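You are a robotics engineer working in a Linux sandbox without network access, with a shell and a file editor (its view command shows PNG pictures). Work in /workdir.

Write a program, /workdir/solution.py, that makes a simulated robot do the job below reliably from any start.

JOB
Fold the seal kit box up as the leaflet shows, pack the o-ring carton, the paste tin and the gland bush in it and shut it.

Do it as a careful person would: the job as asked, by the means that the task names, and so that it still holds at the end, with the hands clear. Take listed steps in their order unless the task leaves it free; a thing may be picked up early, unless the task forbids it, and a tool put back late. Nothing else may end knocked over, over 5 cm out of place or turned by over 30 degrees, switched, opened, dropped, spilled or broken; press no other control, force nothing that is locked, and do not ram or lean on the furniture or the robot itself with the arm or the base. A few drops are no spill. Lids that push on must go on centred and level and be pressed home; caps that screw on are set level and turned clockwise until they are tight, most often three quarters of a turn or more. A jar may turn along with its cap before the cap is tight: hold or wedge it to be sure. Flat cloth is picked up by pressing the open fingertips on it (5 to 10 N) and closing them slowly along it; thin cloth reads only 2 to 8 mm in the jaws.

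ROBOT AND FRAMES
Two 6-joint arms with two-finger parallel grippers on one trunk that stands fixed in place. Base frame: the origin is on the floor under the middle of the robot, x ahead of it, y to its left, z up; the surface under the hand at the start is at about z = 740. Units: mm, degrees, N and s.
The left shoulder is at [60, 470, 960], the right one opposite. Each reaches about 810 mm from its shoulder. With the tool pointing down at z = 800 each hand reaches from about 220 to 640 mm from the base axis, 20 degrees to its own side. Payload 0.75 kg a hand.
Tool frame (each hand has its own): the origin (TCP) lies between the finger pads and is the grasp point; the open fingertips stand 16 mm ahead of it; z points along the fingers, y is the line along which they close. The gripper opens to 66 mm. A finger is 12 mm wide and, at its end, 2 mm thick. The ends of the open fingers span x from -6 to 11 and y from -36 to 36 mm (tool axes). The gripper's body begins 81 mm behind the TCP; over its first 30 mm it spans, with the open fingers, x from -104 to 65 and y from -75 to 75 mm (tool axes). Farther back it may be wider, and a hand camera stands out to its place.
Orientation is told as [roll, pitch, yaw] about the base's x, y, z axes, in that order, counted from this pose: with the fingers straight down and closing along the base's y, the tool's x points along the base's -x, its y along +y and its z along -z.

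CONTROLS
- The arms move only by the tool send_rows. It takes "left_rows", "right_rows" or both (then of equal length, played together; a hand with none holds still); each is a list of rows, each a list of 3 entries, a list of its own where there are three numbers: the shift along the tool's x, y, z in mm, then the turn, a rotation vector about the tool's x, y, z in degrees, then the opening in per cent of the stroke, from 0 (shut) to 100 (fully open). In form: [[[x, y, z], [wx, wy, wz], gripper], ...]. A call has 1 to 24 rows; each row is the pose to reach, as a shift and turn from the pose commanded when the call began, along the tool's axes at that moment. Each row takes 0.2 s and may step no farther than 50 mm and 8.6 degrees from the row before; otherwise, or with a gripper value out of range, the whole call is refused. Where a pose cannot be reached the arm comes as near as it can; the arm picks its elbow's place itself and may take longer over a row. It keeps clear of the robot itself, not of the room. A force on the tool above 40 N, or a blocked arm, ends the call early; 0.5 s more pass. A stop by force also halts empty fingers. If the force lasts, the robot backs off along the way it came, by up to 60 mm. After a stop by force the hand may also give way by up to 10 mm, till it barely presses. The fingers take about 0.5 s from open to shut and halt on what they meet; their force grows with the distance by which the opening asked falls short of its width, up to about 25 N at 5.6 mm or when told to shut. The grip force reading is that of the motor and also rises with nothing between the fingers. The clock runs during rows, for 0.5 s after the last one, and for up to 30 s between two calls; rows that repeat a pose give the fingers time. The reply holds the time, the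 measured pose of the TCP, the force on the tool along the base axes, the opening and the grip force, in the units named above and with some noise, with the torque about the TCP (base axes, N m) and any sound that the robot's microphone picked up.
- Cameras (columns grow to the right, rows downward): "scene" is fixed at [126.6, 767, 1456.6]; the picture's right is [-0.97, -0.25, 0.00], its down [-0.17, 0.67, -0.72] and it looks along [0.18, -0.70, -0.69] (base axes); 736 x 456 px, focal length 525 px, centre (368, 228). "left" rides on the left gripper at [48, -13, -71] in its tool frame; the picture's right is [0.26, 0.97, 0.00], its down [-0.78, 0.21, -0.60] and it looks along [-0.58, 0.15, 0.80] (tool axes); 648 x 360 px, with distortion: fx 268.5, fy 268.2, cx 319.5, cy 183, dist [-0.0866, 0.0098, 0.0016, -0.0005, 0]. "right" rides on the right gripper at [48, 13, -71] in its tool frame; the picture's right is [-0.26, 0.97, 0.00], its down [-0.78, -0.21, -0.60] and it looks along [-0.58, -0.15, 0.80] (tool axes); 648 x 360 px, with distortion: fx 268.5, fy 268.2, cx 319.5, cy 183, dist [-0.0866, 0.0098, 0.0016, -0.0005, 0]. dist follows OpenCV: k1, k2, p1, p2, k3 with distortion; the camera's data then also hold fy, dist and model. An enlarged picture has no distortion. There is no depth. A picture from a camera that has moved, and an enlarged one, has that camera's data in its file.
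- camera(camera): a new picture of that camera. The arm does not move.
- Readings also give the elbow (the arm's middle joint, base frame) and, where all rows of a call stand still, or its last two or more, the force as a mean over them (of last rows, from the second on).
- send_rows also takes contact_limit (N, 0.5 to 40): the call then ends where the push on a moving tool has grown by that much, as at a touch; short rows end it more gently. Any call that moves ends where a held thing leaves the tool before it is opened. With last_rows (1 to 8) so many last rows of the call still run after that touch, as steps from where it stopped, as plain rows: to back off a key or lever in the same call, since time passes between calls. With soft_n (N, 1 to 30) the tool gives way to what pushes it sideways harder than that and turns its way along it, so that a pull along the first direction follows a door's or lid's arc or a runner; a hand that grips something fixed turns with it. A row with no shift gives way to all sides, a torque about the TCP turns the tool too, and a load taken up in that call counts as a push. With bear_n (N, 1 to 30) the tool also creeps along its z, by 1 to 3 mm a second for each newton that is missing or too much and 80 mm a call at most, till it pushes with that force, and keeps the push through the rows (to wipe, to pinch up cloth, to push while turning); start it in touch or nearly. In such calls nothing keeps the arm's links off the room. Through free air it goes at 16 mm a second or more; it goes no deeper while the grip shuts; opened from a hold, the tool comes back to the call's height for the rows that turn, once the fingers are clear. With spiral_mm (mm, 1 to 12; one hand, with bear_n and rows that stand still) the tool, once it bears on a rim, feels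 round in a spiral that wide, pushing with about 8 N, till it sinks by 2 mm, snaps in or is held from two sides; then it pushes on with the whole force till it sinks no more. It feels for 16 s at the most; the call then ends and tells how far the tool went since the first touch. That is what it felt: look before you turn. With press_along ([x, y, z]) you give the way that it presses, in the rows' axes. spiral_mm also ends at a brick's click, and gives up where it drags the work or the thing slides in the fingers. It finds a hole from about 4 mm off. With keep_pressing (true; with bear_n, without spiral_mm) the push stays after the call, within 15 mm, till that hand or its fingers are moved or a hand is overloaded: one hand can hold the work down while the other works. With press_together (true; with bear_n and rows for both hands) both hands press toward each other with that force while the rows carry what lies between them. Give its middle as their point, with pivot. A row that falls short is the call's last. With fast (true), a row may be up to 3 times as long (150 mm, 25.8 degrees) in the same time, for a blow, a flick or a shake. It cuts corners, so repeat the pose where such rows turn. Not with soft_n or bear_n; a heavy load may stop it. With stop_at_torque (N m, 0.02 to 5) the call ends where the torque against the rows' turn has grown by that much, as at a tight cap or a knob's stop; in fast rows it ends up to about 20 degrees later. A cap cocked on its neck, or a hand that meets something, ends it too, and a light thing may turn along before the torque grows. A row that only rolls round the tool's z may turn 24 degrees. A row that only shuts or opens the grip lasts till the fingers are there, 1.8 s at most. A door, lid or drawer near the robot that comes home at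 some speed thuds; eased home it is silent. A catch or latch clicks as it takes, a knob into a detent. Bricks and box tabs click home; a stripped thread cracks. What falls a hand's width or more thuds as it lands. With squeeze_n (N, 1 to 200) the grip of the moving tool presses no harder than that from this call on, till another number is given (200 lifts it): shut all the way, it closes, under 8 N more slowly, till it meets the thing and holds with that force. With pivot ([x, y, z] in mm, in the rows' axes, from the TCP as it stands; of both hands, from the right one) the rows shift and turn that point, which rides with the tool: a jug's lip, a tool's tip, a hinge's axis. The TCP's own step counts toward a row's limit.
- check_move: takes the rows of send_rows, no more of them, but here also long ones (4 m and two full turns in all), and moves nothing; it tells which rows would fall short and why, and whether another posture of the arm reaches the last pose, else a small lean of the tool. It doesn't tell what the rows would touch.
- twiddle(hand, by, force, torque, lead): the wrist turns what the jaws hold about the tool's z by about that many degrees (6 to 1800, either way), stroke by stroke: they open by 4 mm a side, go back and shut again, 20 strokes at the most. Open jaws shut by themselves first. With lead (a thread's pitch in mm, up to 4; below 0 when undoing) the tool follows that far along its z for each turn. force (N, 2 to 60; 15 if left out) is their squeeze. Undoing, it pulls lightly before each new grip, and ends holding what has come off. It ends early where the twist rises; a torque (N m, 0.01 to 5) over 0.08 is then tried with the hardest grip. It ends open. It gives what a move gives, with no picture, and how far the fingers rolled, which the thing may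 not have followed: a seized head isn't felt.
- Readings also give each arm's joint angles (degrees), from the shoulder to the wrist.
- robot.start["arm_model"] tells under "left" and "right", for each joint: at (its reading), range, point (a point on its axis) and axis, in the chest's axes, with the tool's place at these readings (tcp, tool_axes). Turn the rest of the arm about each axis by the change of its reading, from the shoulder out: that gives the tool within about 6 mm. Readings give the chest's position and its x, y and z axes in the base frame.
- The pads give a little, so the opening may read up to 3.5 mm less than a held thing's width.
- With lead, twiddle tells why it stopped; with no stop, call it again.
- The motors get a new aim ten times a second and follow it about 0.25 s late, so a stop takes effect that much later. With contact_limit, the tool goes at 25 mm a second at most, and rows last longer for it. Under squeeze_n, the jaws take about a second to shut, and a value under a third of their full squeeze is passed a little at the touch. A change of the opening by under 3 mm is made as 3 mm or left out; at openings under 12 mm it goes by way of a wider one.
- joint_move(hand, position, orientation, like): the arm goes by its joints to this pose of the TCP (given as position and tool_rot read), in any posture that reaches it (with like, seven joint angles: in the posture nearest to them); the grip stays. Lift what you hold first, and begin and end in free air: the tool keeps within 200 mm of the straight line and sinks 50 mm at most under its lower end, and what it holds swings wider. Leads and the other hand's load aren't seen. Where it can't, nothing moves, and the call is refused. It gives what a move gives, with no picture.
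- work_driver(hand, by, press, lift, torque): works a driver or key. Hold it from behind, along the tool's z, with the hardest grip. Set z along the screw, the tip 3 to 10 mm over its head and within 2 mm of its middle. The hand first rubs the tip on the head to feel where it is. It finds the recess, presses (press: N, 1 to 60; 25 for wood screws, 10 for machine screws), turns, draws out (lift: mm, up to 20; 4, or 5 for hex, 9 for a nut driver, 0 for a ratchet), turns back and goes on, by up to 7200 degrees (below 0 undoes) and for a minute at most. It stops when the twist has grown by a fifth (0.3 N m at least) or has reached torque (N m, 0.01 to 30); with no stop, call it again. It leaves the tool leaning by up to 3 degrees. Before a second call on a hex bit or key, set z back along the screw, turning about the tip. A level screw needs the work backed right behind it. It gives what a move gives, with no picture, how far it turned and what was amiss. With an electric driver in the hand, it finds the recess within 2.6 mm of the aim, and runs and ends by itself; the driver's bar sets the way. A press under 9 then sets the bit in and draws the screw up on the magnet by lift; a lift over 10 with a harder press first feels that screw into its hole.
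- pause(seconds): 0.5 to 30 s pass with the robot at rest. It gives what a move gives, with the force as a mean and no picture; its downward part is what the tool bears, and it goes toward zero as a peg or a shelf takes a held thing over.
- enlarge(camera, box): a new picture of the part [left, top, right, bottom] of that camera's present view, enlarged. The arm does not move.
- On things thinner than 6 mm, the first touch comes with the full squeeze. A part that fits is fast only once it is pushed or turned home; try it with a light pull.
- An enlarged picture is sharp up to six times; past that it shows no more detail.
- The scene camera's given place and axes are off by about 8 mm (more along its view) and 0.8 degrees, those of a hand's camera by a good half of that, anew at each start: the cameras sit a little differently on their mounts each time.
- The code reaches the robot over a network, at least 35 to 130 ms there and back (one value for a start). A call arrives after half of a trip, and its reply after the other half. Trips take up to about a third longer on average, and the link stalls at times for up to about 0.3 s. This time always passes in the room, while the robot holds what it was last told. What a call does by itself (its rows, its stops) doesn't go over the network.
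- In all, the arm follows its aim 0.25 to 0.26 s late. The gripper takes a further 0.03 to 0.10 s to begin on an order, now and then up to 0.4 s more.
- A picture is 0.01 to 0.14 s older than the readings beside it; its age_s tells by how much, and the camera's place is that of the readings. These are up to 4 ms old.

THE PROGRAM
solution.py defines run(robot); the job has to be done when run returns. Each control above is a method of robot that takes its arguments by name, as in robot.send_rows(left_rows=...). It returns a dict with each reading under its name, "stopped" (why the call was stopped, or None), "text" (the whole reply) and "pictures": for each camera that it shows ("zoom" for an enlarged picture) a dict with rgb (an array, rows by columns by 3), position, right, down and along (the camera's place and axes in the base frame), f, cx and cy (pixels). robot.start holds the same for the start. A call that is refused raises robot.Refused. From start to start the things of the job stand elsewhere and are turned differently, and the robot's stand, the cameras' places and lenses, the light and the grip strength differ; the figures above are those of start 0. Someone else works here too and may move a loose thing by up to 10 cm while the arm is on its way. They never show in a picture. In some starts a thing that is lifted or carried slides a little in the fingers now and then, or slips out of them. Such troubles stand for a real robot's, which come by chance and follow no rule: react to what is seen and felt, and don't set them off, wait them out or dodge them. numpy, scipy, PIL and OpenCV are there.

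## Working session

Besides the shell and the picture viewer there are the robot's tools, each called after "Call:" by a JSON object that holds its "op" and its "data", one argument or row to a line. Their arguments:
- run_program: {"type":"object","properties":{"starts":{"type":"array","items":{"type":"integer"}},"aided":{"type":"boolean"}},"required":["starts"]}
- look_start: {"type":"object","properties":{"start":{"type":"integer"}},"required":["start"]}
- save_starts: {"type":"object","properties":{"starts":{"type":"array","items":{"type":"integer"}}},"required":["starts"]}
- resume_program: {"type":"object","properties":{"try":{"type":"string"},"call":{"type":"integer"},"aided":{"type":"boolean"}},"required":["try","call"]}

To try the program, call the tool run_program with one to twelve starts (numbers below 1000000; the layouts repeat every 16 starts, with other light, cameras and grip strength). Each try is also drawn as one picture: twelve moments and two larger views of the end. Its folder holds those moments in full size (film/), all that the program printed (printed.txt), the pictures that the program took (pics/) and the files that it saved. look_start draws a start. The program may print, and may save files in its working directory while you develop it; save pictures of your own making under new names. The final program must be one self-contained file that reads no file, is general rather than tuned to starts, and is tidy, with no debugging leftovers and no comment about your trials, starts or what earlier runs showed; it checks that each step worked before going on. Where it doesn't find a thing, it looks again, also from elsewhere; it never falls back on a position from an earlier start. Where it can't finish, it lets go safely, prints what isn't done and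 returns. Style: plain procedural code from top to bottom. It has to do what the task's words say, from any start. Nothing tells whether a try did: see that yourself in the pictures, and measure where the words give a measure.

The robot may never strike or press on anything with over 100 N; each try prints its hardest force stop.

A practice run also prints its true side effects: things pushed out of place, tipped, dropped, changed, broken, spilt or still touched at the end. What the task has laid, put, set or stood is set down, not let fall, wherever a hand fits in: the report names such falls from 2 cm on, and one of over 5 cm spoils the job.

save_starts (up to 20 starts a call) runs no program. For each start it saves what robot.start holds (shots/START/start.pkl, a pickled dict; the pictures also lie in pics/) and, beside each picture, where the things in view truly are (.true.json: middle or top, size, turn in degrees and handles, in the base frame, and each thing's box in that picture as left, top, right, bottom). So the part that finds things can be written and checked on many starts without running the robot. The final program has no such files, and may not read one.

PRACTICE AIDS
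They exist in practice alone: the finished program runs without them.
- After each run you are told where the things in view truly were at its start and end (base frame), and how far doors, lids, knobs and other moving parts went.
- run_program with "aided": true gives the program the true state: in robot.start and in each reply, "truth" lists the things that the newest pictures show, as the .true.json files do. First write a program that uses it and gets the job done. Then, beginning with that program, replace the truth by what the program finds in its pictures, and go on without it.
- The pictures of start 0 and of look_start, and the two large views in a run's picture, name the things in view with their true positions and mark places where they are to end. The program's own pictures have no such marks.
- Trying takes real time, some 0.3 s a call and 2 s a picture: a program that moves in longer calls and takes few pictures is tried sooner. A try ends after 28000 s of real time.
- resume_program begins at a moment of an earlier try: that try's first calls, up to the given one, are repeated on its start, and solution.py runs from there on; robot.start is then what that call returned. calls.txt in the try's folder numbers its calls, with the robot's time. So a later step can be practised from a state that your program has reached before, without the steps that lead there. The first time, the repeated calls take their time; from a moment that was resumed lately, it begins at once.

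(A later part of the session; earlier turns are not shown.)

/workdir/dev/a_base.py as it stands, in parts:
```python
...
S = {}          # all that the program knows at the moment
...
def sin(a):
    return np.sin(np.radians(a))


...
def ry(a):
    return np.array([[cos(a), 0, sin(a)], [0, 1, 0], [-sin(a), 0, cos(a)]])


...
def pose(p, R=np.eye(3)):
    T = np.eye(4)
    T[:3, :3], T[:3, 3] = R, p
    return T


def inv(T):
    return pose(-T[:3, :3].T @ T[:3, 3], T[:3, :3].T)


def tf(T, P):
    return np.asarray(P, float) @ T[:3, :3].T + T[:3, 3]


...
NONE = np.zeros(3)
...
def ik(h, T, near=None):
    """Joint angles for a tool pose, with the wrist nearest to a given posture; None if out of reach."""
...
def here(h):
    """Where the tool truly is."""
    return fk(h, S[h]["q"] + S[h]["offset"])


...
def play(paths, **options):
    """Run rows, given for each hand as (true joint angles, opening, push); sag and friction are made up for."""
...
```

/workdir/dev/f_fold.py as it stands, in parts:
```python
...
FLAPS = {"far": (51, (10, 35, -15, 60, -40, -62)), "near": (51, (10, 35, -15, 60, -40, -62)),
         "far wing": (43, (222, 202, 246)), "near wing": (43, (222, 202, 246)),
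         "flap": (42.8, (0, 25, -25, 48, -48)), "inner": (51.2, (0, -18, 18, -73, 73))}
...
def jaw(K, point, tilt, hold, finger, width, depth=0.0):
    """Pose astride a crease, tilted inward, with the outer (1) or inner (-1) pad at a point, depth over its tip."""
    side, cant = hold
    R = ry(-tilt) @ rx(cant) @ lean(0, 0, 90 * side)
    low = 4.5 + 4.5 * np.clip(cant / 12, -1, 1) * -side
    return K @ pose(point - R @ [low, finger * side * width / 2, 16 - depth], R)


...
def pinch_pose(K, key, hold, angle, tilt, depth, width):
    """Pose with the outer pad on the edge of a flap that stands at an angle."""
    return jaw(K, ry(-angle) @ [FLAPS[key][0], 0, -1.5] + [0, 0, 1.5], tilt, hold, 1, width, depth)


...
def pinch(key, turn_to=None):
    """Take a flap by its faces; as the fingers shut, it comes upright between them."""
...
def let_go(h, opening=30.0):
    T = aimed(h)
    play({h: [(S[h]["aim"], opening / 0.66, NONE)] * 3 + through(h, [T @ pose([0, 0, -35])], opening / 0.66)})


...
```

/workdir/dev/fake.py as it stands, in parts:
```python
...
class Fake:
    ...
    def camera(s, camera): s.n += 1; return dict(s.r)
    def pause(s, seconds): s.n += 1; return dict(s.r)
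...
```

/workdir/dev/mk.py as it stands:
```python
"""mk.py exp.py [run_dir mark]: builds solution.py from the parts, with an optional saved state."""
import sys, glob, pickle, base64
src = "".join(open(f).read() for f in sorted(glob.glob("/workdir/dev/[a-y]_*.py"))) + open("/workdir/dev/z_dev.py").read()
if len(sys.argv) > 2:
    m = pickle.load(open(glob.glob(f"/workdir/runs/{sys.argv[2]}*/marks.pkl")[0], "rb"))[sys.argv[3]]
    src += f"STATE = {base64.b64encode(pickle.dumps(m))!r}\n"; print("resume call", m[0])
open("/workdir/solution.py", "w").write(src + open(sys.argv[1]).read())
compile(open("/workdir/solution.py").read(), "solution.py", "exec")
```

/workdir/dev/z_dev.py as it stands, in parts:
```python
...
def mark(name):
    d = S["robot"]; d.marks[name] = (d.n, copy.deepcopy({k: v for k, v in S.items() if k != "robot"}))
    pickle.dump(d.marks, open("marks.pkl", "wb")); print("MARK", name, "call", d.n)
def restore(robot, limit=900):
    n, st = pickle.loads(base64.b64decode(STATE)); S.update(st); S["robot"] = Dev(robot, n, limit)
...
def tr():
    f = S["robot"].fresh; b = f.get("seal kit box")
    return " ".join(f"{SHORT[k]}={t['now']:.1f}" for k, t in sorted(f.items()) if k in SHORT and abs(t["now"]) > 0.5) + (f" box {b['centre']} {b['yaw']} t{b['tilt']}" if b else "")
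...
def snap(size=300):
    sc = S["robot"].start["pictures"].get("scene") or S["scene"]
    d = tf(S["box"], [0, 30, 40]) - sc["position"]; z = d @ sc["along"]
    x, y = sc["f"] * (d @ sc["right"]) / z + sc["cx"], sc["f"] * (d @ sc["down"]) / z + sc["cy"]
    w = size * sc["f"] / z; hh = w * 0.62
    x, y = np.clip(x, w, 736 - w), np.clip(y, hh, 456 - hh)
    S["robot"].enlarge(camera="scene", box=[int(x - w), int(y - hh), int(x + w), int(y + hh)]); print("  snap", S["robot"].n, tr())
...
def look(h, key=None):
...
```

Call:
{"op": "run_program", "data": {
  "starts": [12],
  "aided": true
}}

```text
start 12: the program ran to its end; ended at 130 s after 62 calls; force stops 0; side effects: none; picture: runs/033_start12/film.png
truly, at the start (base frame, mm): seal kit box middle [312.0, 55.0, 741.0], turned -3.0 degrees; o-ring carton middle [492.0, -113.0, 750.0], turned -86.0 degrees; seal kit box inside top [312.0, 57.0, 743.0], turned -3.0 degrees; paste tin middle [343.0, -240.0, 749.0], turned -52.0 degrees; gland bush middle [261.0, -166.0, 750.0], turned -93.0 degrees; jack ram middle [432.0, -407.0, 820.0], turned -90.0 degrees; seal kit box inner wall middle [302.0, -109.0, 741.0], turned to -0.0 degrees (shut 90.0, open 0.0); seal kit box wall top middle [304.0, -81.0, 741.0], turned to -0.0 degrees (shut 90.0, open 0.0); wiper ring middle [344.0, -409.0, 769.0], turned -90.0 degrees; seal kit box right front ear middle [417.0, -58.0, 741.0], turned to -0.0 degrees (shut 90.0, open 0.0); seal kit box front wall middle [306.0, -52.0, 741.0], turned to -0.0 degrees (shut 90.0, open 0.0); seal kit box left side middle [200.0, 62.0, 741.0], turned to -0.0 degrees (shut 90.0, open 0.0); seal kit box back wall middle [318.0, 162.0, 741.0], turned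 to -0.0 degrees (shut 90.0, open 0.0); oil tank middle [512.0, -417.0, 808.0], turned -90.0 degrees; seal kit box left front ear middle [194.0, -46.0, 741.0], turned to -0.0 degrees (shut 90.0, open 0.0); seal kit box left back ear middle [206.0, 168.0, 741.0], turned to 0.0 degrees (shut 90.0, open 0.0)
truly, at the end (base frame, mm): seal kit box middle [452.0, 139.0, 742.0], turned 2.0 degrees; o-ring carton middle [492.0, -113.0, 750.0], turned -86.0 degrees; seal kit box inside top [452.0, 141.0, 743.0], turned 2.0 degrees; paste tin middle [343.0, -240.0, 749.0], turned -52.0 degrees; gland bush middle [261.0, -166.0, 750.0], turned -93.0 degrees; seal kit box left side middle [355.0, 135.0, 765.0], turned to 64.8 degrees (shut 90.0, open 0.0); seal kit box left back ear middle [351.0, 242.0, 765.0], turned to -0.1 degrees (shut 90.0, open 0.0); seal kit box left front ear middle [359.0, 28.0, 765.0], turned to 0.1 degrees (shut 90.0, open 0.0); seal kit box back wall middle [448.0, 246.0, 742.0], turned to -0.0 degrees (shut 90.0, open 0.0); seal kit box front wall middle [456.0, 32.0, 742.0], turned to 0.0 degrees (shut 90.0, open 0.0); seal kit box wall top middle [457.0, 3.0, 742.0], turned to 0.0 degrees (shut 90.0, open 0.0); seal kit box right side middle [550.0, 143.0, 765.0], turned to 64.7 degrees (shut 90.0, open 0.0); jack ram middle [432.0, -407.0, 820.0], turned -90.0 degrees; seal kit box left lid wing middle [343.0, 348.0, 742.0], turned to 0.2 degrees (shut 90.0, open 0.0); seal kit box inner wall middle [458.0, -25.0, 742.0], turned to 0.0 degrees (shut 90.0, open 0.0); seal kit box right back ear middle [546.0, 249.0, 765.0], turned to -0.2 degrees (shut 90.0, open 0.0)
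truly, parts that move: seal kit box inner wall turns from 90 (shut) to 0 (open) degrees: -0 at the start, -0 to -0 on the way, 0 at the end; seal kit box wall top turns from 90 (shut) to 0 (open) degrees: -0 at the start, -0 to -0 on the way, 0 at the end; seal kit box right front ear turns from 90 (shut) to 0 (open) degrees: -0 at the start, -0.1 to -0 on the way, -0.1 at the end; seal kit box front wall turns from 90 (shut) to 0 (open) degrees: -0 at the start, -0 to 0.2 on the way, 0 at the end; seal kit box left side turns from 90 (shut) to 0 (open) degrees: -0 at the start, -0 to 131.8 on the way, 64.8 at the end; seal kit box back wall turns from 90 (shut) to 0 (open) degrees: -0 at the start, -0.4 to 0.2 on the way, -0 at the end; seal kit box left front ear turns from 90 (shut) to 0 (open) degrees: -0 at the start, -0 to 0.3 on the way, 0.1 at the end; seal kit box left back ear turns from 90 (shut) to 0 (open) degrees: 0 at the start, -0.1 to 0.4 on the way, -0.1 at the end
far stroke: width 37.1 far=5.8 box [312.0, 55.0, 741.0] -3.0 t0
look 10 box [311.9  55. ] -2.7 {'far': 5.8}
far stroke: width 47.6 far=52.6 box [314.0, 55.0, 741.0] -2.0 t0
look 19 box [313.5  55.4] -2.3 {'far': 22.2}
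MARK started call 19
far pinch: width 2.0 depth 14 far=79.3 box [312.0, 55.0, 742.0] -2.0 t0
far turned far=132.5 box [309.0, 53.0, 742.0] -1.0 t0
far pressed: tip [-60.1  -2.6   2.3] F [-0.7 -2.2 14.2] far=68.2 box [240.0, 60.0, 742.0] -7.0 t0
look 31 box [239.6  60.1] -6.7 {'far': 65.4}
MARK far call 31
far pinch: width 2.0 depth 14 far=80.1 box [238.0, 60.0, 742.0] -7.0 t0
look 40 box [389.9 129.3] -0.0 {'far': 65.4}
MARK moved call 40
near stroke: width 47.8 near=47.5 far=65.3 box [388.0, 130.0, 741.0] 0.0 t0
look 51 box [389.9 129. ] 0.0 {'near': 18.9, 'far': 65.3}
MARK started2 call 51
near pinch: width 2.0 depth 12 near=78.0 far=65.0 box [390.0, 131.0, 743.0] 0.0 t1
near turned near=131.8 far=65.0 box [392.0, 132.0, 742.0] 0.0 t0
near pressed: tip [-40.6 -12.    6.9] F [-3.8  5.   3. ] near=64.8 far=64.7 box [452.0, 139.0, 742.0] 2.0 t0
look 61 box [452.2 139.3] 2.0 {'near': 64.8, 'far': 64.7}
MARK near call 61
  snap 62 near=64.8 far=64.7 box [452.0, 139.0, 742.0] 2.0 t0
```

```bash
cd /workdir; cut -c1-200 runs/033_start12/printed.txt | head -30
```

```text
far stroke: width 37.1 far=5.8 box [312.0, 55.0, 741.0] -3.0 t0
look 10 box [311.9  55. ] -2.7 {'far': 5.8}
far stroke: width 47.6 far=52.6 box [314.0, 55.0, 741.0] -2.0 t0
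look 19 box [313.5  55.4] -2.3 {'far': 22.2}
MARK started call 19
far pinch: width 2.0 depth 14 far=79.3 box [312.0, 55.0, 742.0] -2.0 t0
far turned far=132.5 box [309.0, 53.0, 742.0] -1.0 t0
far pressed: tip [-60.1  -2.6   2.3] F [-0.7 -2.2 14.2] far=68.2 box [240.0, 60.0, 742.0] -7.0 t0
look 31 box [239.6  60.1] -6.7 {'far': 65.4}
MARK far call 31
far pinch: width 2.0 depth 14 far=80.1 box [238.0, 60.0, 742.0] -7.0 t0
look 40 box [389.9 129.3] -0.0 {'far': 65.4}
MARK moved call 40
near stroke: width 47.8 near=47.5 far=65.3 box [388.0, 130.0, 741.0] 0.0 t0
look 51 box [389.9 129. ] 0.0 {'near': 18.9, 'far': 65.3}
MARK started2 call 51
near pinch: width 2.0 depth 12 near=78.0 far=65.0 box [390.0, 131.0, 743.0] 0.0 t1
near turned near=131.8 far=65.0 box [392.0, 132.0, 742.0] 0.0 t0
near pressed: tip [-40.6 -12.    6.9] F [-3.8  5.   3. ] near=64.8 far=64.7 box [452.0, 139.0, 742.0] 2.0 t0
look 61 box [452.2 139.3] 2.0 {'near': 64.8, 'far': 64.7}
MARK near call 61
  snap 62 near=64.8 far=64.7 box [452.0, 139.0, 742.0] 2.0 t0
```

```bash
cd /workdir; cat > dev/x19.py <<'EOF'
def run(robot):
    restore(robot, 1500); key = "far"
    S["robot"].camera(camera="scene")
    def go_over(peak, wait, sq):
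        h, K, hold, angle, depth = pinch(key, 134)
        turned = [pose([0, 0, 1]) @ pinch_pose(K, key, hold, a, a - 90, depth, 3) for a in np.linspace(angle, 134, 11)[1:]]
        play({h: [(ik(h, T), 0, NONE) for T in turned]}); print("turned", tr())
        radius = FLAPS[key][0] - depth
        def row(a, tilt, force):
            T = jaw(K, ry(-a) @ [radius, 0, -1.5] + [0, 0, 1.5], tilt, hold, 1, 3 + depth * sin(a - 90 - tilt))
            return ik(h, T), 0, np.r_[0, 0, -force]
        def sh(t): print(S["robot"].n, t, tf(inv(K) @ here(h), [4.5, hold[0] * S[h]["width"] / 2, 16]), S[h]["width"], S["robot"].last["left_gripper_force"], S[h]["force"], tr())
        if peak > 134:
            play({h: [row(135, 44, 5), row(136, 44, 10)]}); sh("lean")
            for a, t, f in ((142, 42, 14), (148, 39, 18), (154, 36, 20), (160, 33, 22), (166, 30, 22)):
                if a > peak: break
                play({h: [row(a - 3, t + 1, f - 1), row(a, t, f), row(a, t, f)]}, squeeze_n=sq); sh(a)
        if wait: S["robot"].pause(seconds=wait); sh("held")
        if peak > 134: play({h: [row(150, 38, 10), row(140, 42, 3)]})
        play({h: [(ik(h, pose([0, 0, 1]) @ pinch_pose(K, key, hold, a, a - 90, depth, 3)), 0, NONE) for a in np.linspace(134, 85, 9)]}, squeeze_n=200); sh("back")
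        let_go(h); look(h, key)
    go_over(134, 0, 0); mark("a"); go_over(134, 25, 0); mark("b"); go_over(166, 0, 10); mark("c"); snap()
EOF
python3 dev/mk.py dev/x19.py 033 started && time timeout 60 python3 dev/fake.py 12 | tail -3 | cut -c1-150
```

```text
resume call 19
MARK c call 52
  snap 53  box [312.0, 55.0, 741.0] -3.0 t0
calls 34
real	0m0.636s
user	0m0.728s
sys	0m0.054s
```

Call:
{"op": "resume_program", "data": {
  "try": "033_start12",
  "call": 19,
  "aided": true
}}

```text
start 12: the program ran to its end; ended at 141 s after 43 calls; force stops 0; side effects: none; picture: runs/034_start12/film.png
truly, at the start (base frame, mm): seal kit box middle [312.0, 55.0, 741.0], turned -3.0 degrees; o-ring carton middle [492.0, -113.0, 750.0], turned -86.0 degrees; seal kit box inside top [312.0, 57.0, 743.0], turned -3.0 degrees; paste tin middle [343.0, -240.0, 749.0], turned -52.0 degrees; gland bush middle [261.0, -166.0, 750.0], turned -93.0 degrees; jack ram middle [432.0, -407.0, 820.0], turned -90.0 degrees; seal kit box inner wall middle [302.0, -109.0, 741.0], turned to -0.0 degrees (shut 90.0, open 0.0); seal kit box wall top middle [304.0, -81.0, 741.0], turned to -0.0 degrees (shut 90.0, open 0.0); wiper ring middle [344.0, -409.0, 769.0], turned -90.0 degrees; seal kit box right front ear middle [417.0, -58.0, 741.0], turned to -0.0 degrees (shut 90.0, open 0.0); seal kit box front wall middle [306.0, -52.0, 741.0], turned to -0.0 degrees (shut 90.0, open 0.0); seal kit box left side middle [200.0, 62.0, 741.0], turned to -0.0 degrees (shut 90.0, open 0.0); seal kit box back wall middle [318.0, 162.0, 741.0], turned to -0.0 degrees (shut 90.0, open 0.0); oil tank middle [512.0, -417.0, 808.0], turned -90.0 degrees; seal kit box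 left front ear middle [194.0, -46.0, 741.0], turned to -0.0 degrees (shut 90.0, open 0.0); seal kit box left back ear middle [206.0, 168.0, 741.0], turned to 0.0 degrees (shut 90.0, open 0.0)
truly, at the end (base frame, mm): seal kit box middle [309.0, 61.0, 742.0], turned -2.0 degrees; o-ring carton middle [492.0, -113.0, 750.0], turned -86.0 degrees; seal kit box inside top [309.0, 63.0, 743.0], turned -2.0 degrees; paste tin middle [343.0, -240.0, 749.0], turned -52.0 degrees; gland bush middle [261.0, -166.0, 750.0], turned -93.0 degrees; seal kit box right side middle [399.0, 59.0, 767.0], turned to 83.5 degrees (shut 90.0, open 0.0); seal kit box right back ear middle [410.0, 164.0, 766.0], turned to -17.2 degrees (shut 90.0, open 0.0); seal kit box right front ear middle [404.0, -48.0, 766.0], turned to -17.0 degrees (shut 90.0, open 0.0); seal kit box back wall middle [312.0, 168.0, 742.0], turned to -0.0 degrees (shut 90.0, open 0.0); seal kit box front wall middle [306.0, -46.0, 742.0], turned to 0.5 degrees (shut 90.0, open 0.0); seal kit box wall top middle [306.0, -75.0, 742.0], turned to -0.0 degrees (shut 90.0, open 0.0); seal kit box inner wall middle [305.0, -103.0, 742.0], turned to -0.0 degrees (shut 90.0, open 0.0); seal kit box left side middle [197.0, 64.0, 742.0], turned to 0.0 degrees (shut 90.0, open 0.0); seal kit box right lid wing middle [417.0, 271.0, 742.0], turned to 0.1 degrees (shut 90.0, open 0.0); jack ram middle [432.0, -407.0, 820.0], turned -90.0 degrees; seal kit box lid middle [315.0, 270.0, 742.0], turned to 0.0 degrees (shut 90.0, open 0.0)
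truly, parts that move: seal kit box inner wall turns from 90 (shut) to 0 (open) degrees: -0 at the start, -0 to -0 on the way, -0 at the end; seal kit box wall top turns from 90 (shut) to 0 (open) degrees: -0 at the start, -0 to -0 on the way, -0 at the end; seal kit box right front ear turns from 90 (shut) to 0 (open) degrees: -0 at the start, -39 to -0 on the way, -17 at the end; seal kit box front wall turns from 90 (shut) to 0 (open) degrees: -0 at the start, -0 to 0.7 on the way, 0.5 at the end; seal kit box left side turns from 90 (shut) to 0 (open) degrees: -0 at the start, -0 to -0 on the way, 0 at the end; seal kit box back wall turns from 90 (shut) to 0 (open) degrees: -0 at the start, -0.2 to 0.2 on the way, -0 at the end; seal kit box left front ear turns from 90 (shut) to 0 (open) degrees: -0 at the start, -0 to 0.3 on the way, 0.3 at the end; seal kit box left back ear turns from 90 (shut) to 0 (open) degrees: 0 at the start, 0 to 0.4 on the way, 0.4 at the end
far pinch: width 2.0 depth 14 far=79.5 box [314.0, 54.0, 742.0] -1.0 t0
turned far=132.7 box [309.0, 53.0, 742.0] -1.0 t0
29 back [ 5.3  1.9 39.6] 1.8 33.2 [-7.5  8.   1.4] far=84.4 box [313.0, 55.0, 743.0] -2.0 t1
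look 32 box [310.5  55.3] -1.9 {'far': 68.0}
MARK a call 32
far pinch: width 2.0 depth 14 far=80.3 box [309.0, 56.0, 742.0] -2.0 t0
turned far=132.6 box [306.0, 55.0, 742.0] -1.0 t0
40 held [-26.    0.9  30.5] 2.0 27.8 [ 1.  -1.5  2.3] far=133.8 box [306.0, 56.0, 741.0] -1.0 t0
41 back [ 4.7  1.8 41.9] 2.0 27.9 [-7.6  8.5  0.9] far=84.3 box [310.0, 58.0, 743.0] -2.0 t1
look 44 box [308.6  57.6] -1.9 {'far': 79.6}
MARK b call 44
far pinch: width 1.8 depth 14 far=80.6 box [307.0, 58.0, 742.0] -2.0 t0
turned far=133.1 box [306.0, 57.0, 742.0] -1.0 t0
51 lean [-26.4   0.2  29.1] 2.0 33.3 [-1.1  1.9 15.4] farB=-0.7 farF=-0.9 far=135.7 box [306.0, 57.0, 741.0] -1.0 t0
52 142 [-27.9   0.4  26.6] 3.5 12.2 [-0.3  1.5 19.7] farB=-6.5 farF=-6.4 far=140.5 box [306.0, 57.0, 741.0] -1.0 t0
53 148 [-27.1   0.1  23.9] 4.9 11.2 [-1.6  3.6 21.6] farB=-13.6 farF=-13.5 far=143.3 box [306.0, 57.0, 741.0] -1.0 t0
54 154 [-27.7  -0.   21.9] 6.9 11.1 [-0.8  4.4 25.9] farB=-22.1 farF=-21.9 far=146.6 box [306.0, 57.0, 741.0] -1.0 t0
55 160 [-28.3   0.1  20.3] 8.7 10.8 [-1.3  6.8 29.3] farB=-30.0 farF=-29.7 far=149.3 box [306.0, 57.0, 741.0] -1.0 t0
56 166 [-28.2   0.1  18.8] 10.7 12.0 [-1.9  5.6 31.1] farB=-39.4 farF=-39.0 far=151.8 box [306.0, 57.0, 741.0] -1.0 t0
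stopped: stopped in row 3 (left hand): the held thing left the tool; the commanded pose is now the measured one
58 back [ 6.3  2.4 39.4] 1.8 33.4 [-7.3  7.3  1.6] front=0.7 farB=-17.2 farF=-17.0 far=83.8 box [310.0, 62.0, 744.0] -2.0 t1
look 61 box [309.4  61.4] -1.6 {'far front ear': -17.0, 'far': 83.5, 'far back ear': -17.2}
MARK c call 61
  snap 62 farB=-17.2 farF=-17.0 far=83.5 box [309.0, 61.0, 742.0] -2.0 t0
```

```bash
cd /workdir; ls; ls dev; wc -l dev/*.py; cat dev/a_base.py
```

```text
dev
pics
runs
shots
solution.py
start0
tmp
a_base.py
b_room.py
c_box.py
e1.py
e2.py
e3.py
f_fold.py
fake.py
kin.py
lib0.py
mk.py
plot.py
vis.py
x1.py
x10.py
x11.py
x12.py
x13.py
x14.py
x15.py
x16.py
x17.py
x18.py
x19.py
x2.py
x3.py
x4.py
x5.py
x6.py
x7.py
x8.py
x9.py
z_dev.py
  271 dev/a_base.py
  125 dev/b_room.py
   64 dev/c_box.py
   12 dev/e1.py
   28 dev/e2.py
   14 dev/e3.py
  171 dev/f_fold.py
   35 dev/fake.py
   58 dev/kin.py
   57 dev/lib0.py
    8 dev/mk.py
   13 dev/plot.py
   81 dev/vis.py
   27 dev/x1.py
   23 dev/x10.py
   33 dev/x11.py
   29 dev/x12.py
   33 dev/x13.py
   10 dev/x14.py
   26 dev/x15.py
   28 dev/x16.py
   38 dev/x17.py
    7 dev/x18.py
   22 dev/x19.py
   25 dev/x2.py
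   26 dev/x3.py
   13 dev/x4.py
    6 dev/x5.py
   27 dev/x6.py
   29 dev/x7.py
   20 dev/x8.py
   19 dev/x9.py
   91 dev/z_dev.py
 1469 total
import numpy as np
import cv2
from scipy.ndimage import map_coordinates
from scipy.spatial.transform import Rotation

HANDS = ("left", "right")
SIDE = {"left": -1.0, "right": 1.0}
OTHER = {"left": "right", "right": "left"}
TABLE = 740.0
R0 = np.diag([-1.0, 1.0, -1.0])
S = {}          # all that the program knows at the moment


class Failed(Exception):
    """A step could not be done."""


# ---------------------------------------------------------------- geometry

def unit(v):
    v = np.asarray(v, float)
    return v / np.linalg.norm(v)


def sin(a):
    return np.sin(np.radians(a))


def cos(a):
    return np.cos(np.radians(a))


def rx(a):
    return np.array([[1, 0, 0], [0, cos(a), -sin(a)], [0, sin(a), cos(a)]])


def ry(a):
    return np.array([[cos(a), 0, sin(a)], [0, 1, 0], [-sin(a), 0, cos(a)]])


def rz(a):
    return np.array([[cos(a), -sin(a), 0], [sin(a), cos(a), 0], [0, 0, 1]])


def rv(v):
    """Rotation matrix of a rotation vector in degrees."""
    return cv2.Rodrigues(np.radians(np.asarray(v, float)))[0]


def vr(R):
    return Rotation.from_matrix(R).as_rotvec(degrees=True)


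def pose(p, R=np.eye(3)):
    T = np.eye(4)
    T[:3, :3], T[:3, 3] = R, p
    return T


def inv(T):
    return pose(-T[:3, :3].T @ T[:3, 3], T[:3, :3].T)


def tf(T, P):
    return np.asarray(P, float) @ T[:3, :3].T + T[:3, 3]


def delta(x):
    return pose(x[:3], rv(x[3:6]))


def blend(A, B, s):
    return pose(A[:3, 3] * (1 - s) + B[:3, 3] * s, A[:3, :3] @ rv(vr(A[:3, :3].T @ B[:3, :3]) * s))


def apart(A, B):
    """Distance and angle between two poses."""
    c = (np.trace(A[:3, :3].T @ B[:3, :3]) - 1) / 2
    return np.linalg.norm(A[:3, 3] - B[:3, 3]), np.degrees(np.arccos(np.clip(c, -1, 1)))


def lean(bearing, tilt, roll=0.0):
    """Tool whose wrist leans toward the bearing; at roll 0 the hand camera is on the under side."""
    return rz(bearing) @ ry(tilt) @ rz(180 + roll) @ R0


# ---------------------------------------------------------------- the arms

TOOL = np.array([[0, 0, 1.0], [0, 1, 0], [-1, 0, 0]])
UPPER, FORE, HAND = np.hypot(60, 300), 300.0, 199.8
LIMITS = np.array([[-175, 175], [-104, 70], [2, 178], [-175, 175], [-105, 126], [-175, 175.0]])
FRICTION = np.array([0.24, 0.62, 0.5, 0.2, 0.15, 0.25])     # degrees by which a joint trails its aim
SOFTNESS = np.array([0.78, 0.24, 0.255, 1.11, 0.715, 1.1])      # degrees by which it gives to 1 N m
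NONE = np.zeros(3)


def chain(h, q):
    """Tool pose, and a point and the axis of every joint."""
    s = SIDE[h]
    shoulder = np.array([60, -470 * s, 960.0])
    R1 = rz(s * q[0])
    elbow = shoulder + R1 @ ry(q[1]) @ [60, 0, 300]
    R3 = R1 @ ry(q[1] + q[2] - 90)
    wrist = elbow + R3[:, 0] * FORE
    R4 = R3 @ rx(s * q[3])
    R6 = R4 @ ry(q[4]) @ rx(s * q[5])
    points = np.array([shoulder, shoulder, elbow, wrist, wrist, wrist])
    axes = np.array([[0, 0, s], R1[:, 1], R1[:, 1], s * R3[:, 0], R4[:, 1], s * R6[:, 0]])
    return pose(wrist + R6[:, 0] * HAND, R6 @ TOOL), points, axes


def fk(h, q):
    return chain(h, q)[0]


def ik(h, T, near=None):
    """Joint angles for a tool pose, with the wrist nearest to a given posture; None if out of reach."""
    s = SIDE[h]
    d = T[:3, 3] - T[:3, 2] * HAND - [60, -470 * s, 960]
    L = np.linalg.norm(d)
    if not 100 < L < UPPER + FORE - 0.05:
        return None
    q0 = s * np.degrees(np.arctan2(d[1], d[0]))
    up = np.degrees(np.arctan2(np.hypot(d[0], d[1]), d[2]) - np.arccos((UPPER**2 + L * L - FORE**2) / (2 * UPPER * L)))
    q1 = up - np.degrees(np.arctan2(60, 300))
    q2 = up + 180 - np.degrees(np.arccos((UPPER**2 + FORE**2 - L * L) / (2 * UPPER * FORE))) - q1
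    M = (rz(s * q0) @ ry(q1 + q2 - 90)).T @ T[:3, :3] @ TOOL.T
    a, b, c = np.degrees([np.arctan2(M[1, 0], -M[2, 0]), np.arccos(np.clip(M[0, 0], -1, 1)), np.arctan2(M[0, 1], M[0, 2])])
    both = (np.array([[q0, q1, q2, s * a, b, s * c], [q0, q1, q2, s * a + 180, -b, s * c + 180]]) + 180) % 360 - 180
    if near is None:
        return both[0]
    return both[np.abs(both - near)[:, 3:5].sum(1).argmin()]


def sag(h, q):
    """Degrees by which each joint gives under the arm's own weight."""
    T, points, axes = chain(h, q)
    torque = np.zeros(6)
    for last, at, kg in ((1, points[1] + 0.65 * (points[2] - points[1]), 0.8),
                         (2, points[2] + 0.55 * (points[3] - points[2]), 0.75),
                         (5, tf(T, [-8, 0, -125]), 0.75)):
        r = at - points[:last + 1]
        torque[:last + 1] += 0.0062 * kg * (r[:, 0] * axes[:last + 1, 1] - r[:, 1] * axes[:last + 1, 0])
    return torque * SOFTNESS


def strain(h, q, push):
    """Degrees by which each joint has to be sent past its place for the fingertips to push with a force (and torque)."""
    T, points, axes = chain(h, q)
    torque = np.cross(tf(T, [4, 0, 16]) - points, push[:3]) / 1000 + (push[3:] if len(push) > 3 else 0)
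    return (torque * axes).sum(1) * SOFTNESS


def read_pose(h, reply):
    return pose(reply[h + "_position"], Rotation.from_euler("xyz", reply[h + "_tool_rot"], degrees=True).as_matrix() @ R0)


def take_readings(reply):
    for h in HANDS:
        rough = np.delete(np.array(reply[h + "_joint angles"], float), 2)
        q = ik(h, read_pose(h, reply), rough)
        S[h]["q"] = rough if q is None else q
        S[h]["width"] = reply[h + "_width"]
        S[h]["force"] = np.array(reply[h + "_contact_force"], float)


def here(h):
    """Where the tool truly is."""
    return fk(h, S[h]["q"] + S[h]["offset"])


def aimed(h):
    """Where the tool was last sent."""
    return fk(h, S[h]["aim"])


def begin(robot):
    S["robot"] = robot
    for h in HANDS:
        S[h] = {"offset": np.zeros(6), "drag": np.zeros(6), "push": NONE, "past": np.zeros(6)}
    take_readings(robot.start)
    for h in HANDS:
        rebase(h)
        S[h]["grip"] = min(100.0, S[h]["width"] / 0.66)


def rebase(h, share=1.0):
    """Work out the pose that the motors were told from the pose where the free arm has come to rest."""
    arm = S[h]
    told = fk(h, arm["q"] - sag(h, arm["q"]) + FRICTION * arm["drag"])
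    if share == 1:
        arm["told"], arm["aim"] = told, arm["q"] + arm["offset"]
    else:
        arm["told"] = blend(arm["told"], told, share)


def play(paths, **options):
    """Run rows, given for each hand as (true joint angles, opening, push); sag and friction are made up for."""
    n = max(len(p) for p in paths.values())
    steps = {h: [(S[h]["told"], S[h]["grip"])] for h in paths}
    for i in range(n):
        told = {}
        for h, path in paths.items():
            arm = S[h]
            q, grip, push = path[min(i, len(path) - 1)]
            past = strain(h, q, push)
            arm["drag"] = np.clip(arm["drag"] + (q + past - arm["aim"] - arm["past"]) / (0.3 * FRICTION), -1, 1)
            arm.update(aim=q, grip=grip, push=push, past=past)
            told[h] = fk(h, q + past - arm["offset"] - sag(h, q) + FRICTION * arm["drag"])
        gaps = np.array([apart(steps[h][-1][0], told[h]) for h in paths])
        parts = int((gaps / [45, 8.4]).max()) + 1
        for h in paths:
            steps[h] += [(blend(steps[h][-1][0], told[h], (k + 1) / parts), S[h]["grip"]) for k in range(parts)]
    for first in range(0, len(steps[h]) - 1, 24):
        rows = {}
        for h in paths:
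            start = inv(steps[h][first][0])
            moves = [(start @ T, grip) for T, grip in steps[h][first + 1:first + 25]]
            rows[h + "_rows"] = [[T[:3, 3].tolist(), vr(T[:3, :3]).tolist(), float(grip)] for T, grip in moves]
            S[h]["told"] = steps[h][first + len(moves)][0]
        reply = S["robot"].send_rows(**rows, **options)
        take_readings(reply)
        if reply["stopped"]:
            print("stopped:", reply["stopped"])
            for h in paths:
                S[h].update(drag=np.zeros(6), past=np.zeros(6), push=NONE)
                rebase(h)
            return False
    return True


def through(h, poses, grip=None, step=12.0, start=None, push=NONE):
    """Rows along straight lines through the poses."""
    grip = S[h]["grip"] if grip is None else grip
    q = S[h]["aim"] if start is None else start
    A, rows = fk(h, q), []
    for B in poses:
        far, turn = apart(A, B)
        n = int(max(1, np.ceil(far / step), np.ceil(turn / 5.5)))
        for i in range(n):
            q = ik(h, blend(A, B, (i + 1) / n), q)
            if q is None:
                raise Failed(f"the {h} hand cannot reach where it has to go")
            rows.append((q, grip, np.asarray(push, float)))
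        A = B
    return rows


def swing(h, postures, grip=None):
    """Rows along straight lines in joint space through the postures."""
    grip = S[h]["grip"] if grip is None else grip
    a, rows = S[h]["aim"], []
    for b in postures:
        Ts = [fk(h, a + (b - a) * s) for s in np.linspace(0, 1, 13)]
        most = max(max(far / 32, turn / 6.3) for far, turn in map(apart, Ts, Ts[1:]))
        n = int(max(1, np.ceil(12 * most)))
        rows += [(a + (b - a) * (i + 1) / n, grip, NONE) for i in range(n)]
        a = b
    return rows


def settle(h, within=1.2, tries=3):
    """Bring the free hand onto its aim."""
    target = S[h]["aim"]
    for _ in range(tries):
        if apart(here(h), fk(h, target))[0] < within:
            break
        rebase(h)
        play({h: [(target, S[h]["grip"], NONE)] * 2})
```

```bash
cd /workdir; cat dev/b_room.py dev/c_box.py
```

```text
# ---------------------------------------------------------------- keeping clear

def block(lo, hi, T=np.eye(4), spacing=30.0):
    """A cuboid: the inverse of its pose, its half sizes and points along its edges."""
    lo, hi = np.minimum(lo, hi).astype(float), np.maximum(lo, hi).astype(float)
    ticks = [np.linspace(a, b, int(np.ceil((b - a) / spacing)) + 1) for a, b in zip(lo, hi)]
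    grid = np.stack(np.meshgrid(*ticks), -1).reshape(-1, 3)
    edge = ((grid == lo) | (grid == hi)).sum(1) >= 2
    return inv(T @ pose((lo + hi) / 2))[None], (hi - lo)[None] / 2, tf(T, grid[edge])


def join(*shapes):
    return tuple(np.concatenate(part) for part in zip(*shapes))


def moved(T, shape):
    return shape[0] @ inv(T), shape[1], tf(T, shape[2])


def distance(points, shape):
    """Least distance of the points from the shape; below zero if one lies inside."""
    d = np.abs(points @ shape[0][:, :3, :3].transpose(0, 2, 1) + shape[0][:, None, :3, 3]) - shape[1][:, None]
    deepest = np.maximum(np.maximum(d[..., 0], d[..., 1]), d[..., 2]).min()
    d = np.maximum(d, 0)
    return deepest if deepest < 0 else np.sqrt(np.einsum("ijk,ijk->ij", d, d).min())


def gap(a, b):
    return min(distance(a[2], b), distance(b[2], a))


PALM = join(block([-20, -77, -100], [28, 77, -73]), block([-33, -33, -135], [33, 33, -100]),
            block([-107, -27, -141], [-33, 27, -103]), block([28, -25, -92], [70, 25, -70]),
            block([-42, -42, -240], [42, 42, -135], spacing=55))
FINGER = join(block([-24, 0, -73], [32, 27, -40]), block([-13, 0, -40], [22, 20, -15]),
              block([-5, 0, -15], [14, 11, 3]), block([-1, 0, 3], [10, 5, 16]))
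FOREARM = block([30, -38, -38], [300, 38, 38], spacing=45)
PLATFORM = block([-300, -700, 700], [170, 700, 833], spacing=2000)


def hand_shape(width):
    mirror = pose([9, -width / 2, 0], rz(180))
    return join(PALM, moved(pose([0, width / 2, 0]), FINGER), moved(mirror, FINGER))


def arm_shape(h, q, hand):
    T, points, axes = chain(h, q)
    along = unit(points[3] - points[2])
    forearm = pose(points[2], np.column_stack([along, axes[2], np.cross(along, axes[2])]))
    return join(moved(T, hand), moved(forearm, FOREARM))


def other_arm(h):
    o = OTHER[h]
    return arm_shape(o, S[o]["aim"], hand_shape(S[o]["width"]))


def joint_room(h, q):
    """Degrees left to the nearest end of a joint, to a straight wrist or to a straight elbow."""
    q = q - S[h]["offset"]
    return min((q - LIMITS[:, 0]).min(), (LIMITS[:, 1] - q).min(), q[4] - 10, q[2] - 18)


def room(h, q, hand, things=()):
    """Millimetres by which an arm keeps clear of the robot, the furniture and other things, beyond a margin."""
    arm = arm_shape(h, q, hand)
    as_read = tf(fk(h, q - S[h]["offset"]), hand[2])
    least = min(distance(as_read, PLATFORM) - 8, distance(arm[2], PLATFORM) - 5, arm[2][:len(PALM[2]), 2].min() - TABLE - 10)
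    for shape, margin in (*S["fixtures"], *things):
        least = min(least, gap(arm, shape) - margin)
    return least


def postures(h, poses, width, things=()):
    """Joint angles for a run of poses; None if one is out of reach or not clear."""
    qs = [ik(h, T) for T in poses]
    if any(q is None or joint_room(h, q) < 3 for q in qs) or any(np.abs(a - b).max() > 120 for a, b in zip(qs, qs[1:])):
        return None
    hand = hand_shape(width)
    return qs if all(room(h, q, hand, things) >= 0 for q in qs) else None


def route(h, goal, hand, things):
    """Postures by which the arm gets to the goal without touching anything."""
    start = S[h]["aim"]
    ends = [min(0.0, room(h, q, hand, things)) - 1.5 for q in (start, goal)]

    def free(a, b):
        n = int(np.abs((b - a) * [8, 8, 7, 3, 4, 2]).max() / 14) + 2
        least = min(ends[0] if a is start else 0, ends[1] if b is goal else 0)
        order = sorted(np.arange(1, n) / n, key=lambda s: (s * 4) % 1)
        return all(room(h, a + (b - a) * s, hand, things) >= least for s in order)

    def ways_out(q):
        T = fk(h, q)
        toward = unit(np.r_[[60, -470 * SIDE[h]] - T[:2, 3], 0])
        shifts = [d * v for d in (35, 70, 120, 180) for v in ([0, 0, 1.0], -T[:3, 2], [0, 0, 1] + 0.6 * toward) @ np.eye(3)]
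        found = [ik(h, pose(shift) @ T) for shift in shifts]
        return [w for w in found if w is not None and joint_room(h, w) > 2 and room(h, w, hand, things) >= 0]

    if free(start, goal):
        return [goal]
    outs = [start] + [w for w in ways_out(start) if free(start, w)]
    ins = [goal] + [w for w in ways_out(goal) if free(w, goal)]
    for _, a, b in sorted(((i + j, a, b) for i, a in enumerate(outs) for j, b in enumerate(ins)), key=lambda t: t[0])[1:]:
        if free(a, b):
            return [w for w in (a, b) if w is not start and w is not goal] + [goal]
    rng = np.random.default_rng(0)
    for _ in range(150):
        a, b = outs[rng.integers(len(outs))], ins[rng.integers(len(ins))]
        via = (a + b) / 2 + [0, -15, -15, 0, 0, 0] + rng.normal(0, [15, 15, 20, 20, 20, 30])
        if joint_room(h, via) > 2 and room(h, via, hand, things) >= 0 and free(a, via) and free(via, b):
            return [w for w in (a, via, b) if w is not start and w is not goal] + [goal]
    raise Failed(f"the {h} hand finds no free way")


def go(h, goal, grip=None, things=None):
    """Move an arm through free air to a posture."""
    grip = S[h]["grip"] if grip is None else grip
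    things = surroundings(h) if things is None else things
    way = route(h, goal, hand_shape(max(S[h]["width"], grip * 0.66)), things)
    if not play({h: swing(h, way, grip)}):
        raise Failed(f"the {h} hand met something on its way")


# ---------------------------------------------------------------- the box
# Its frame: the middle of the floor's under side; x (u) away from the robot, y (v) toward the lid.

def both_halves(half):
    return half + [(-u, v) for u, v in half[::-1]]


def make_panels():
    """For each panel: the panel that it hangs on, a point and the axis of its crease, and its outline."""
    panels = {"floor": (None, (0, 0), (1, 0), both_halves([(86.5, -81.5), (86.5, 81.6)])),
              "front": ("floor", (0, -81.5), (-1, 0), both_halves([(88.4, -132.5), (88.4, -85), (86.5, -81.5)])),
              "top": ("front", (0, -132.5), (-1, 0), both_halves([(83.8, -139.4), (84, -132.5)])),
              "inner": ("top", (0, -139.4), (-1, 0), both_halves([(80.2, -190.6), (83.8, -139.4)])),
              "back": ("floor", (0, 81.6), (1, 0), both_halves([(86.3, 81.6), (86.3, 132.4)])),
              "lid": ("back", (0, 132.4), (1, 0), both_halves([(82.3, 132.4), (82.3, 286)])),
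              "flap": ("lid", (0, 286), (1, 0), both_halves([(76.9, 286), (65.4, 328.8)]))}
    for name, s in (("far", 1), ("near", -1)):
        for key, parent, point, axis, outline in (
                (name, "floor", (86.5 * s, 0), (0, -s), [(86.5, -79.5), (137.5, -79.5), (137.5, 79.5), (86.5, 79.5)]),
                (name + " front ear", name, (0, -78.3), (-1, 0), [(89.7, -140), (125.2, -140), (135.6, -119.5), (135.6, -78.3), (89.7, -78.3)]),
                (name + " back ear", name, (0, 78.3), (1, 0), [(89.7, 78.3), (135.5, 78.3), (135.5, 116.5), (125.2, 136.6), (89.7, 136.6)]),
                (name + " wing", "lid", (81.6 * s, 0), (0, -s),
                 [(81.6, 139.4), (91, 141), (98.6, 146.2), (107, 155), (115, 168), (124.6, 186.4), (124.6, 262.2), (81.6, 280)])):
            panels[key] = (parent, point, axis, [(s * u, v) for u, v in outline[::s]])
    return panels


PANELS = make_panels()
CARD = 3.0
ITEMS = {"o-ring carton": (70, 50, 20), "paste tin": (47, 47, 19), "gland bush": (42, 42, 20)}
SLABS = {k: block([*np.min(p[3], 0), 0], [*np.max(p[3], 0), CARD]) for k, p in PANELS.items()}


def panel_poses(box, angles):
    poses = {None: box}
    for key, (parent, point, axis, _) in PANELS.items():
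        R, p = rv(np.r_[axis, 0] * angles.get(key, 0.0)), np.r_[point, CARD / 2]
        poses[key] = poses[parent] @ pose(p - R @ p, R)
    return poses


def box_shape(without=(), standing=False):
    """The box as it stands now; with standing, only the panels that rise from the table."""
    poses = panel_poses(S["box"], S["angles"])
    slabs = [moved(poses[k], SLABS[k]) for k in PANELS if not k.startswith(tuple(without))]
    slabs = [s for s in slabs if not standing or s[2][:, 2].max() > TABLE + 12]
    return [join(*slabs)] if slabs else []


def item_shapes(without=None):
    return [block([-ITEMS[k][0] / 2, -ITEMS[k][1] / 2, 0], [ITEMS[k][0] / 2, ITEMS[k][1] / 2, ITEMS[k][2]], T)
            for k, T in S["items"].items() if k != without]


def surroundings(h):
    """All that a hand has to keep clear of on its way, with a margin for each."""
    return [(other_arm(h), 20)] + [(s, 10) for s in box_shape() + item_shapes()]


def neighbours(h, without=()):
    """All that a hand has to keep clear of while it works on some panels."""
    return [(other_arm(h), 12)] + [(s, 2) for s in box_shape(without, True)] + [(s, 4) for s in item_shapes()]
```

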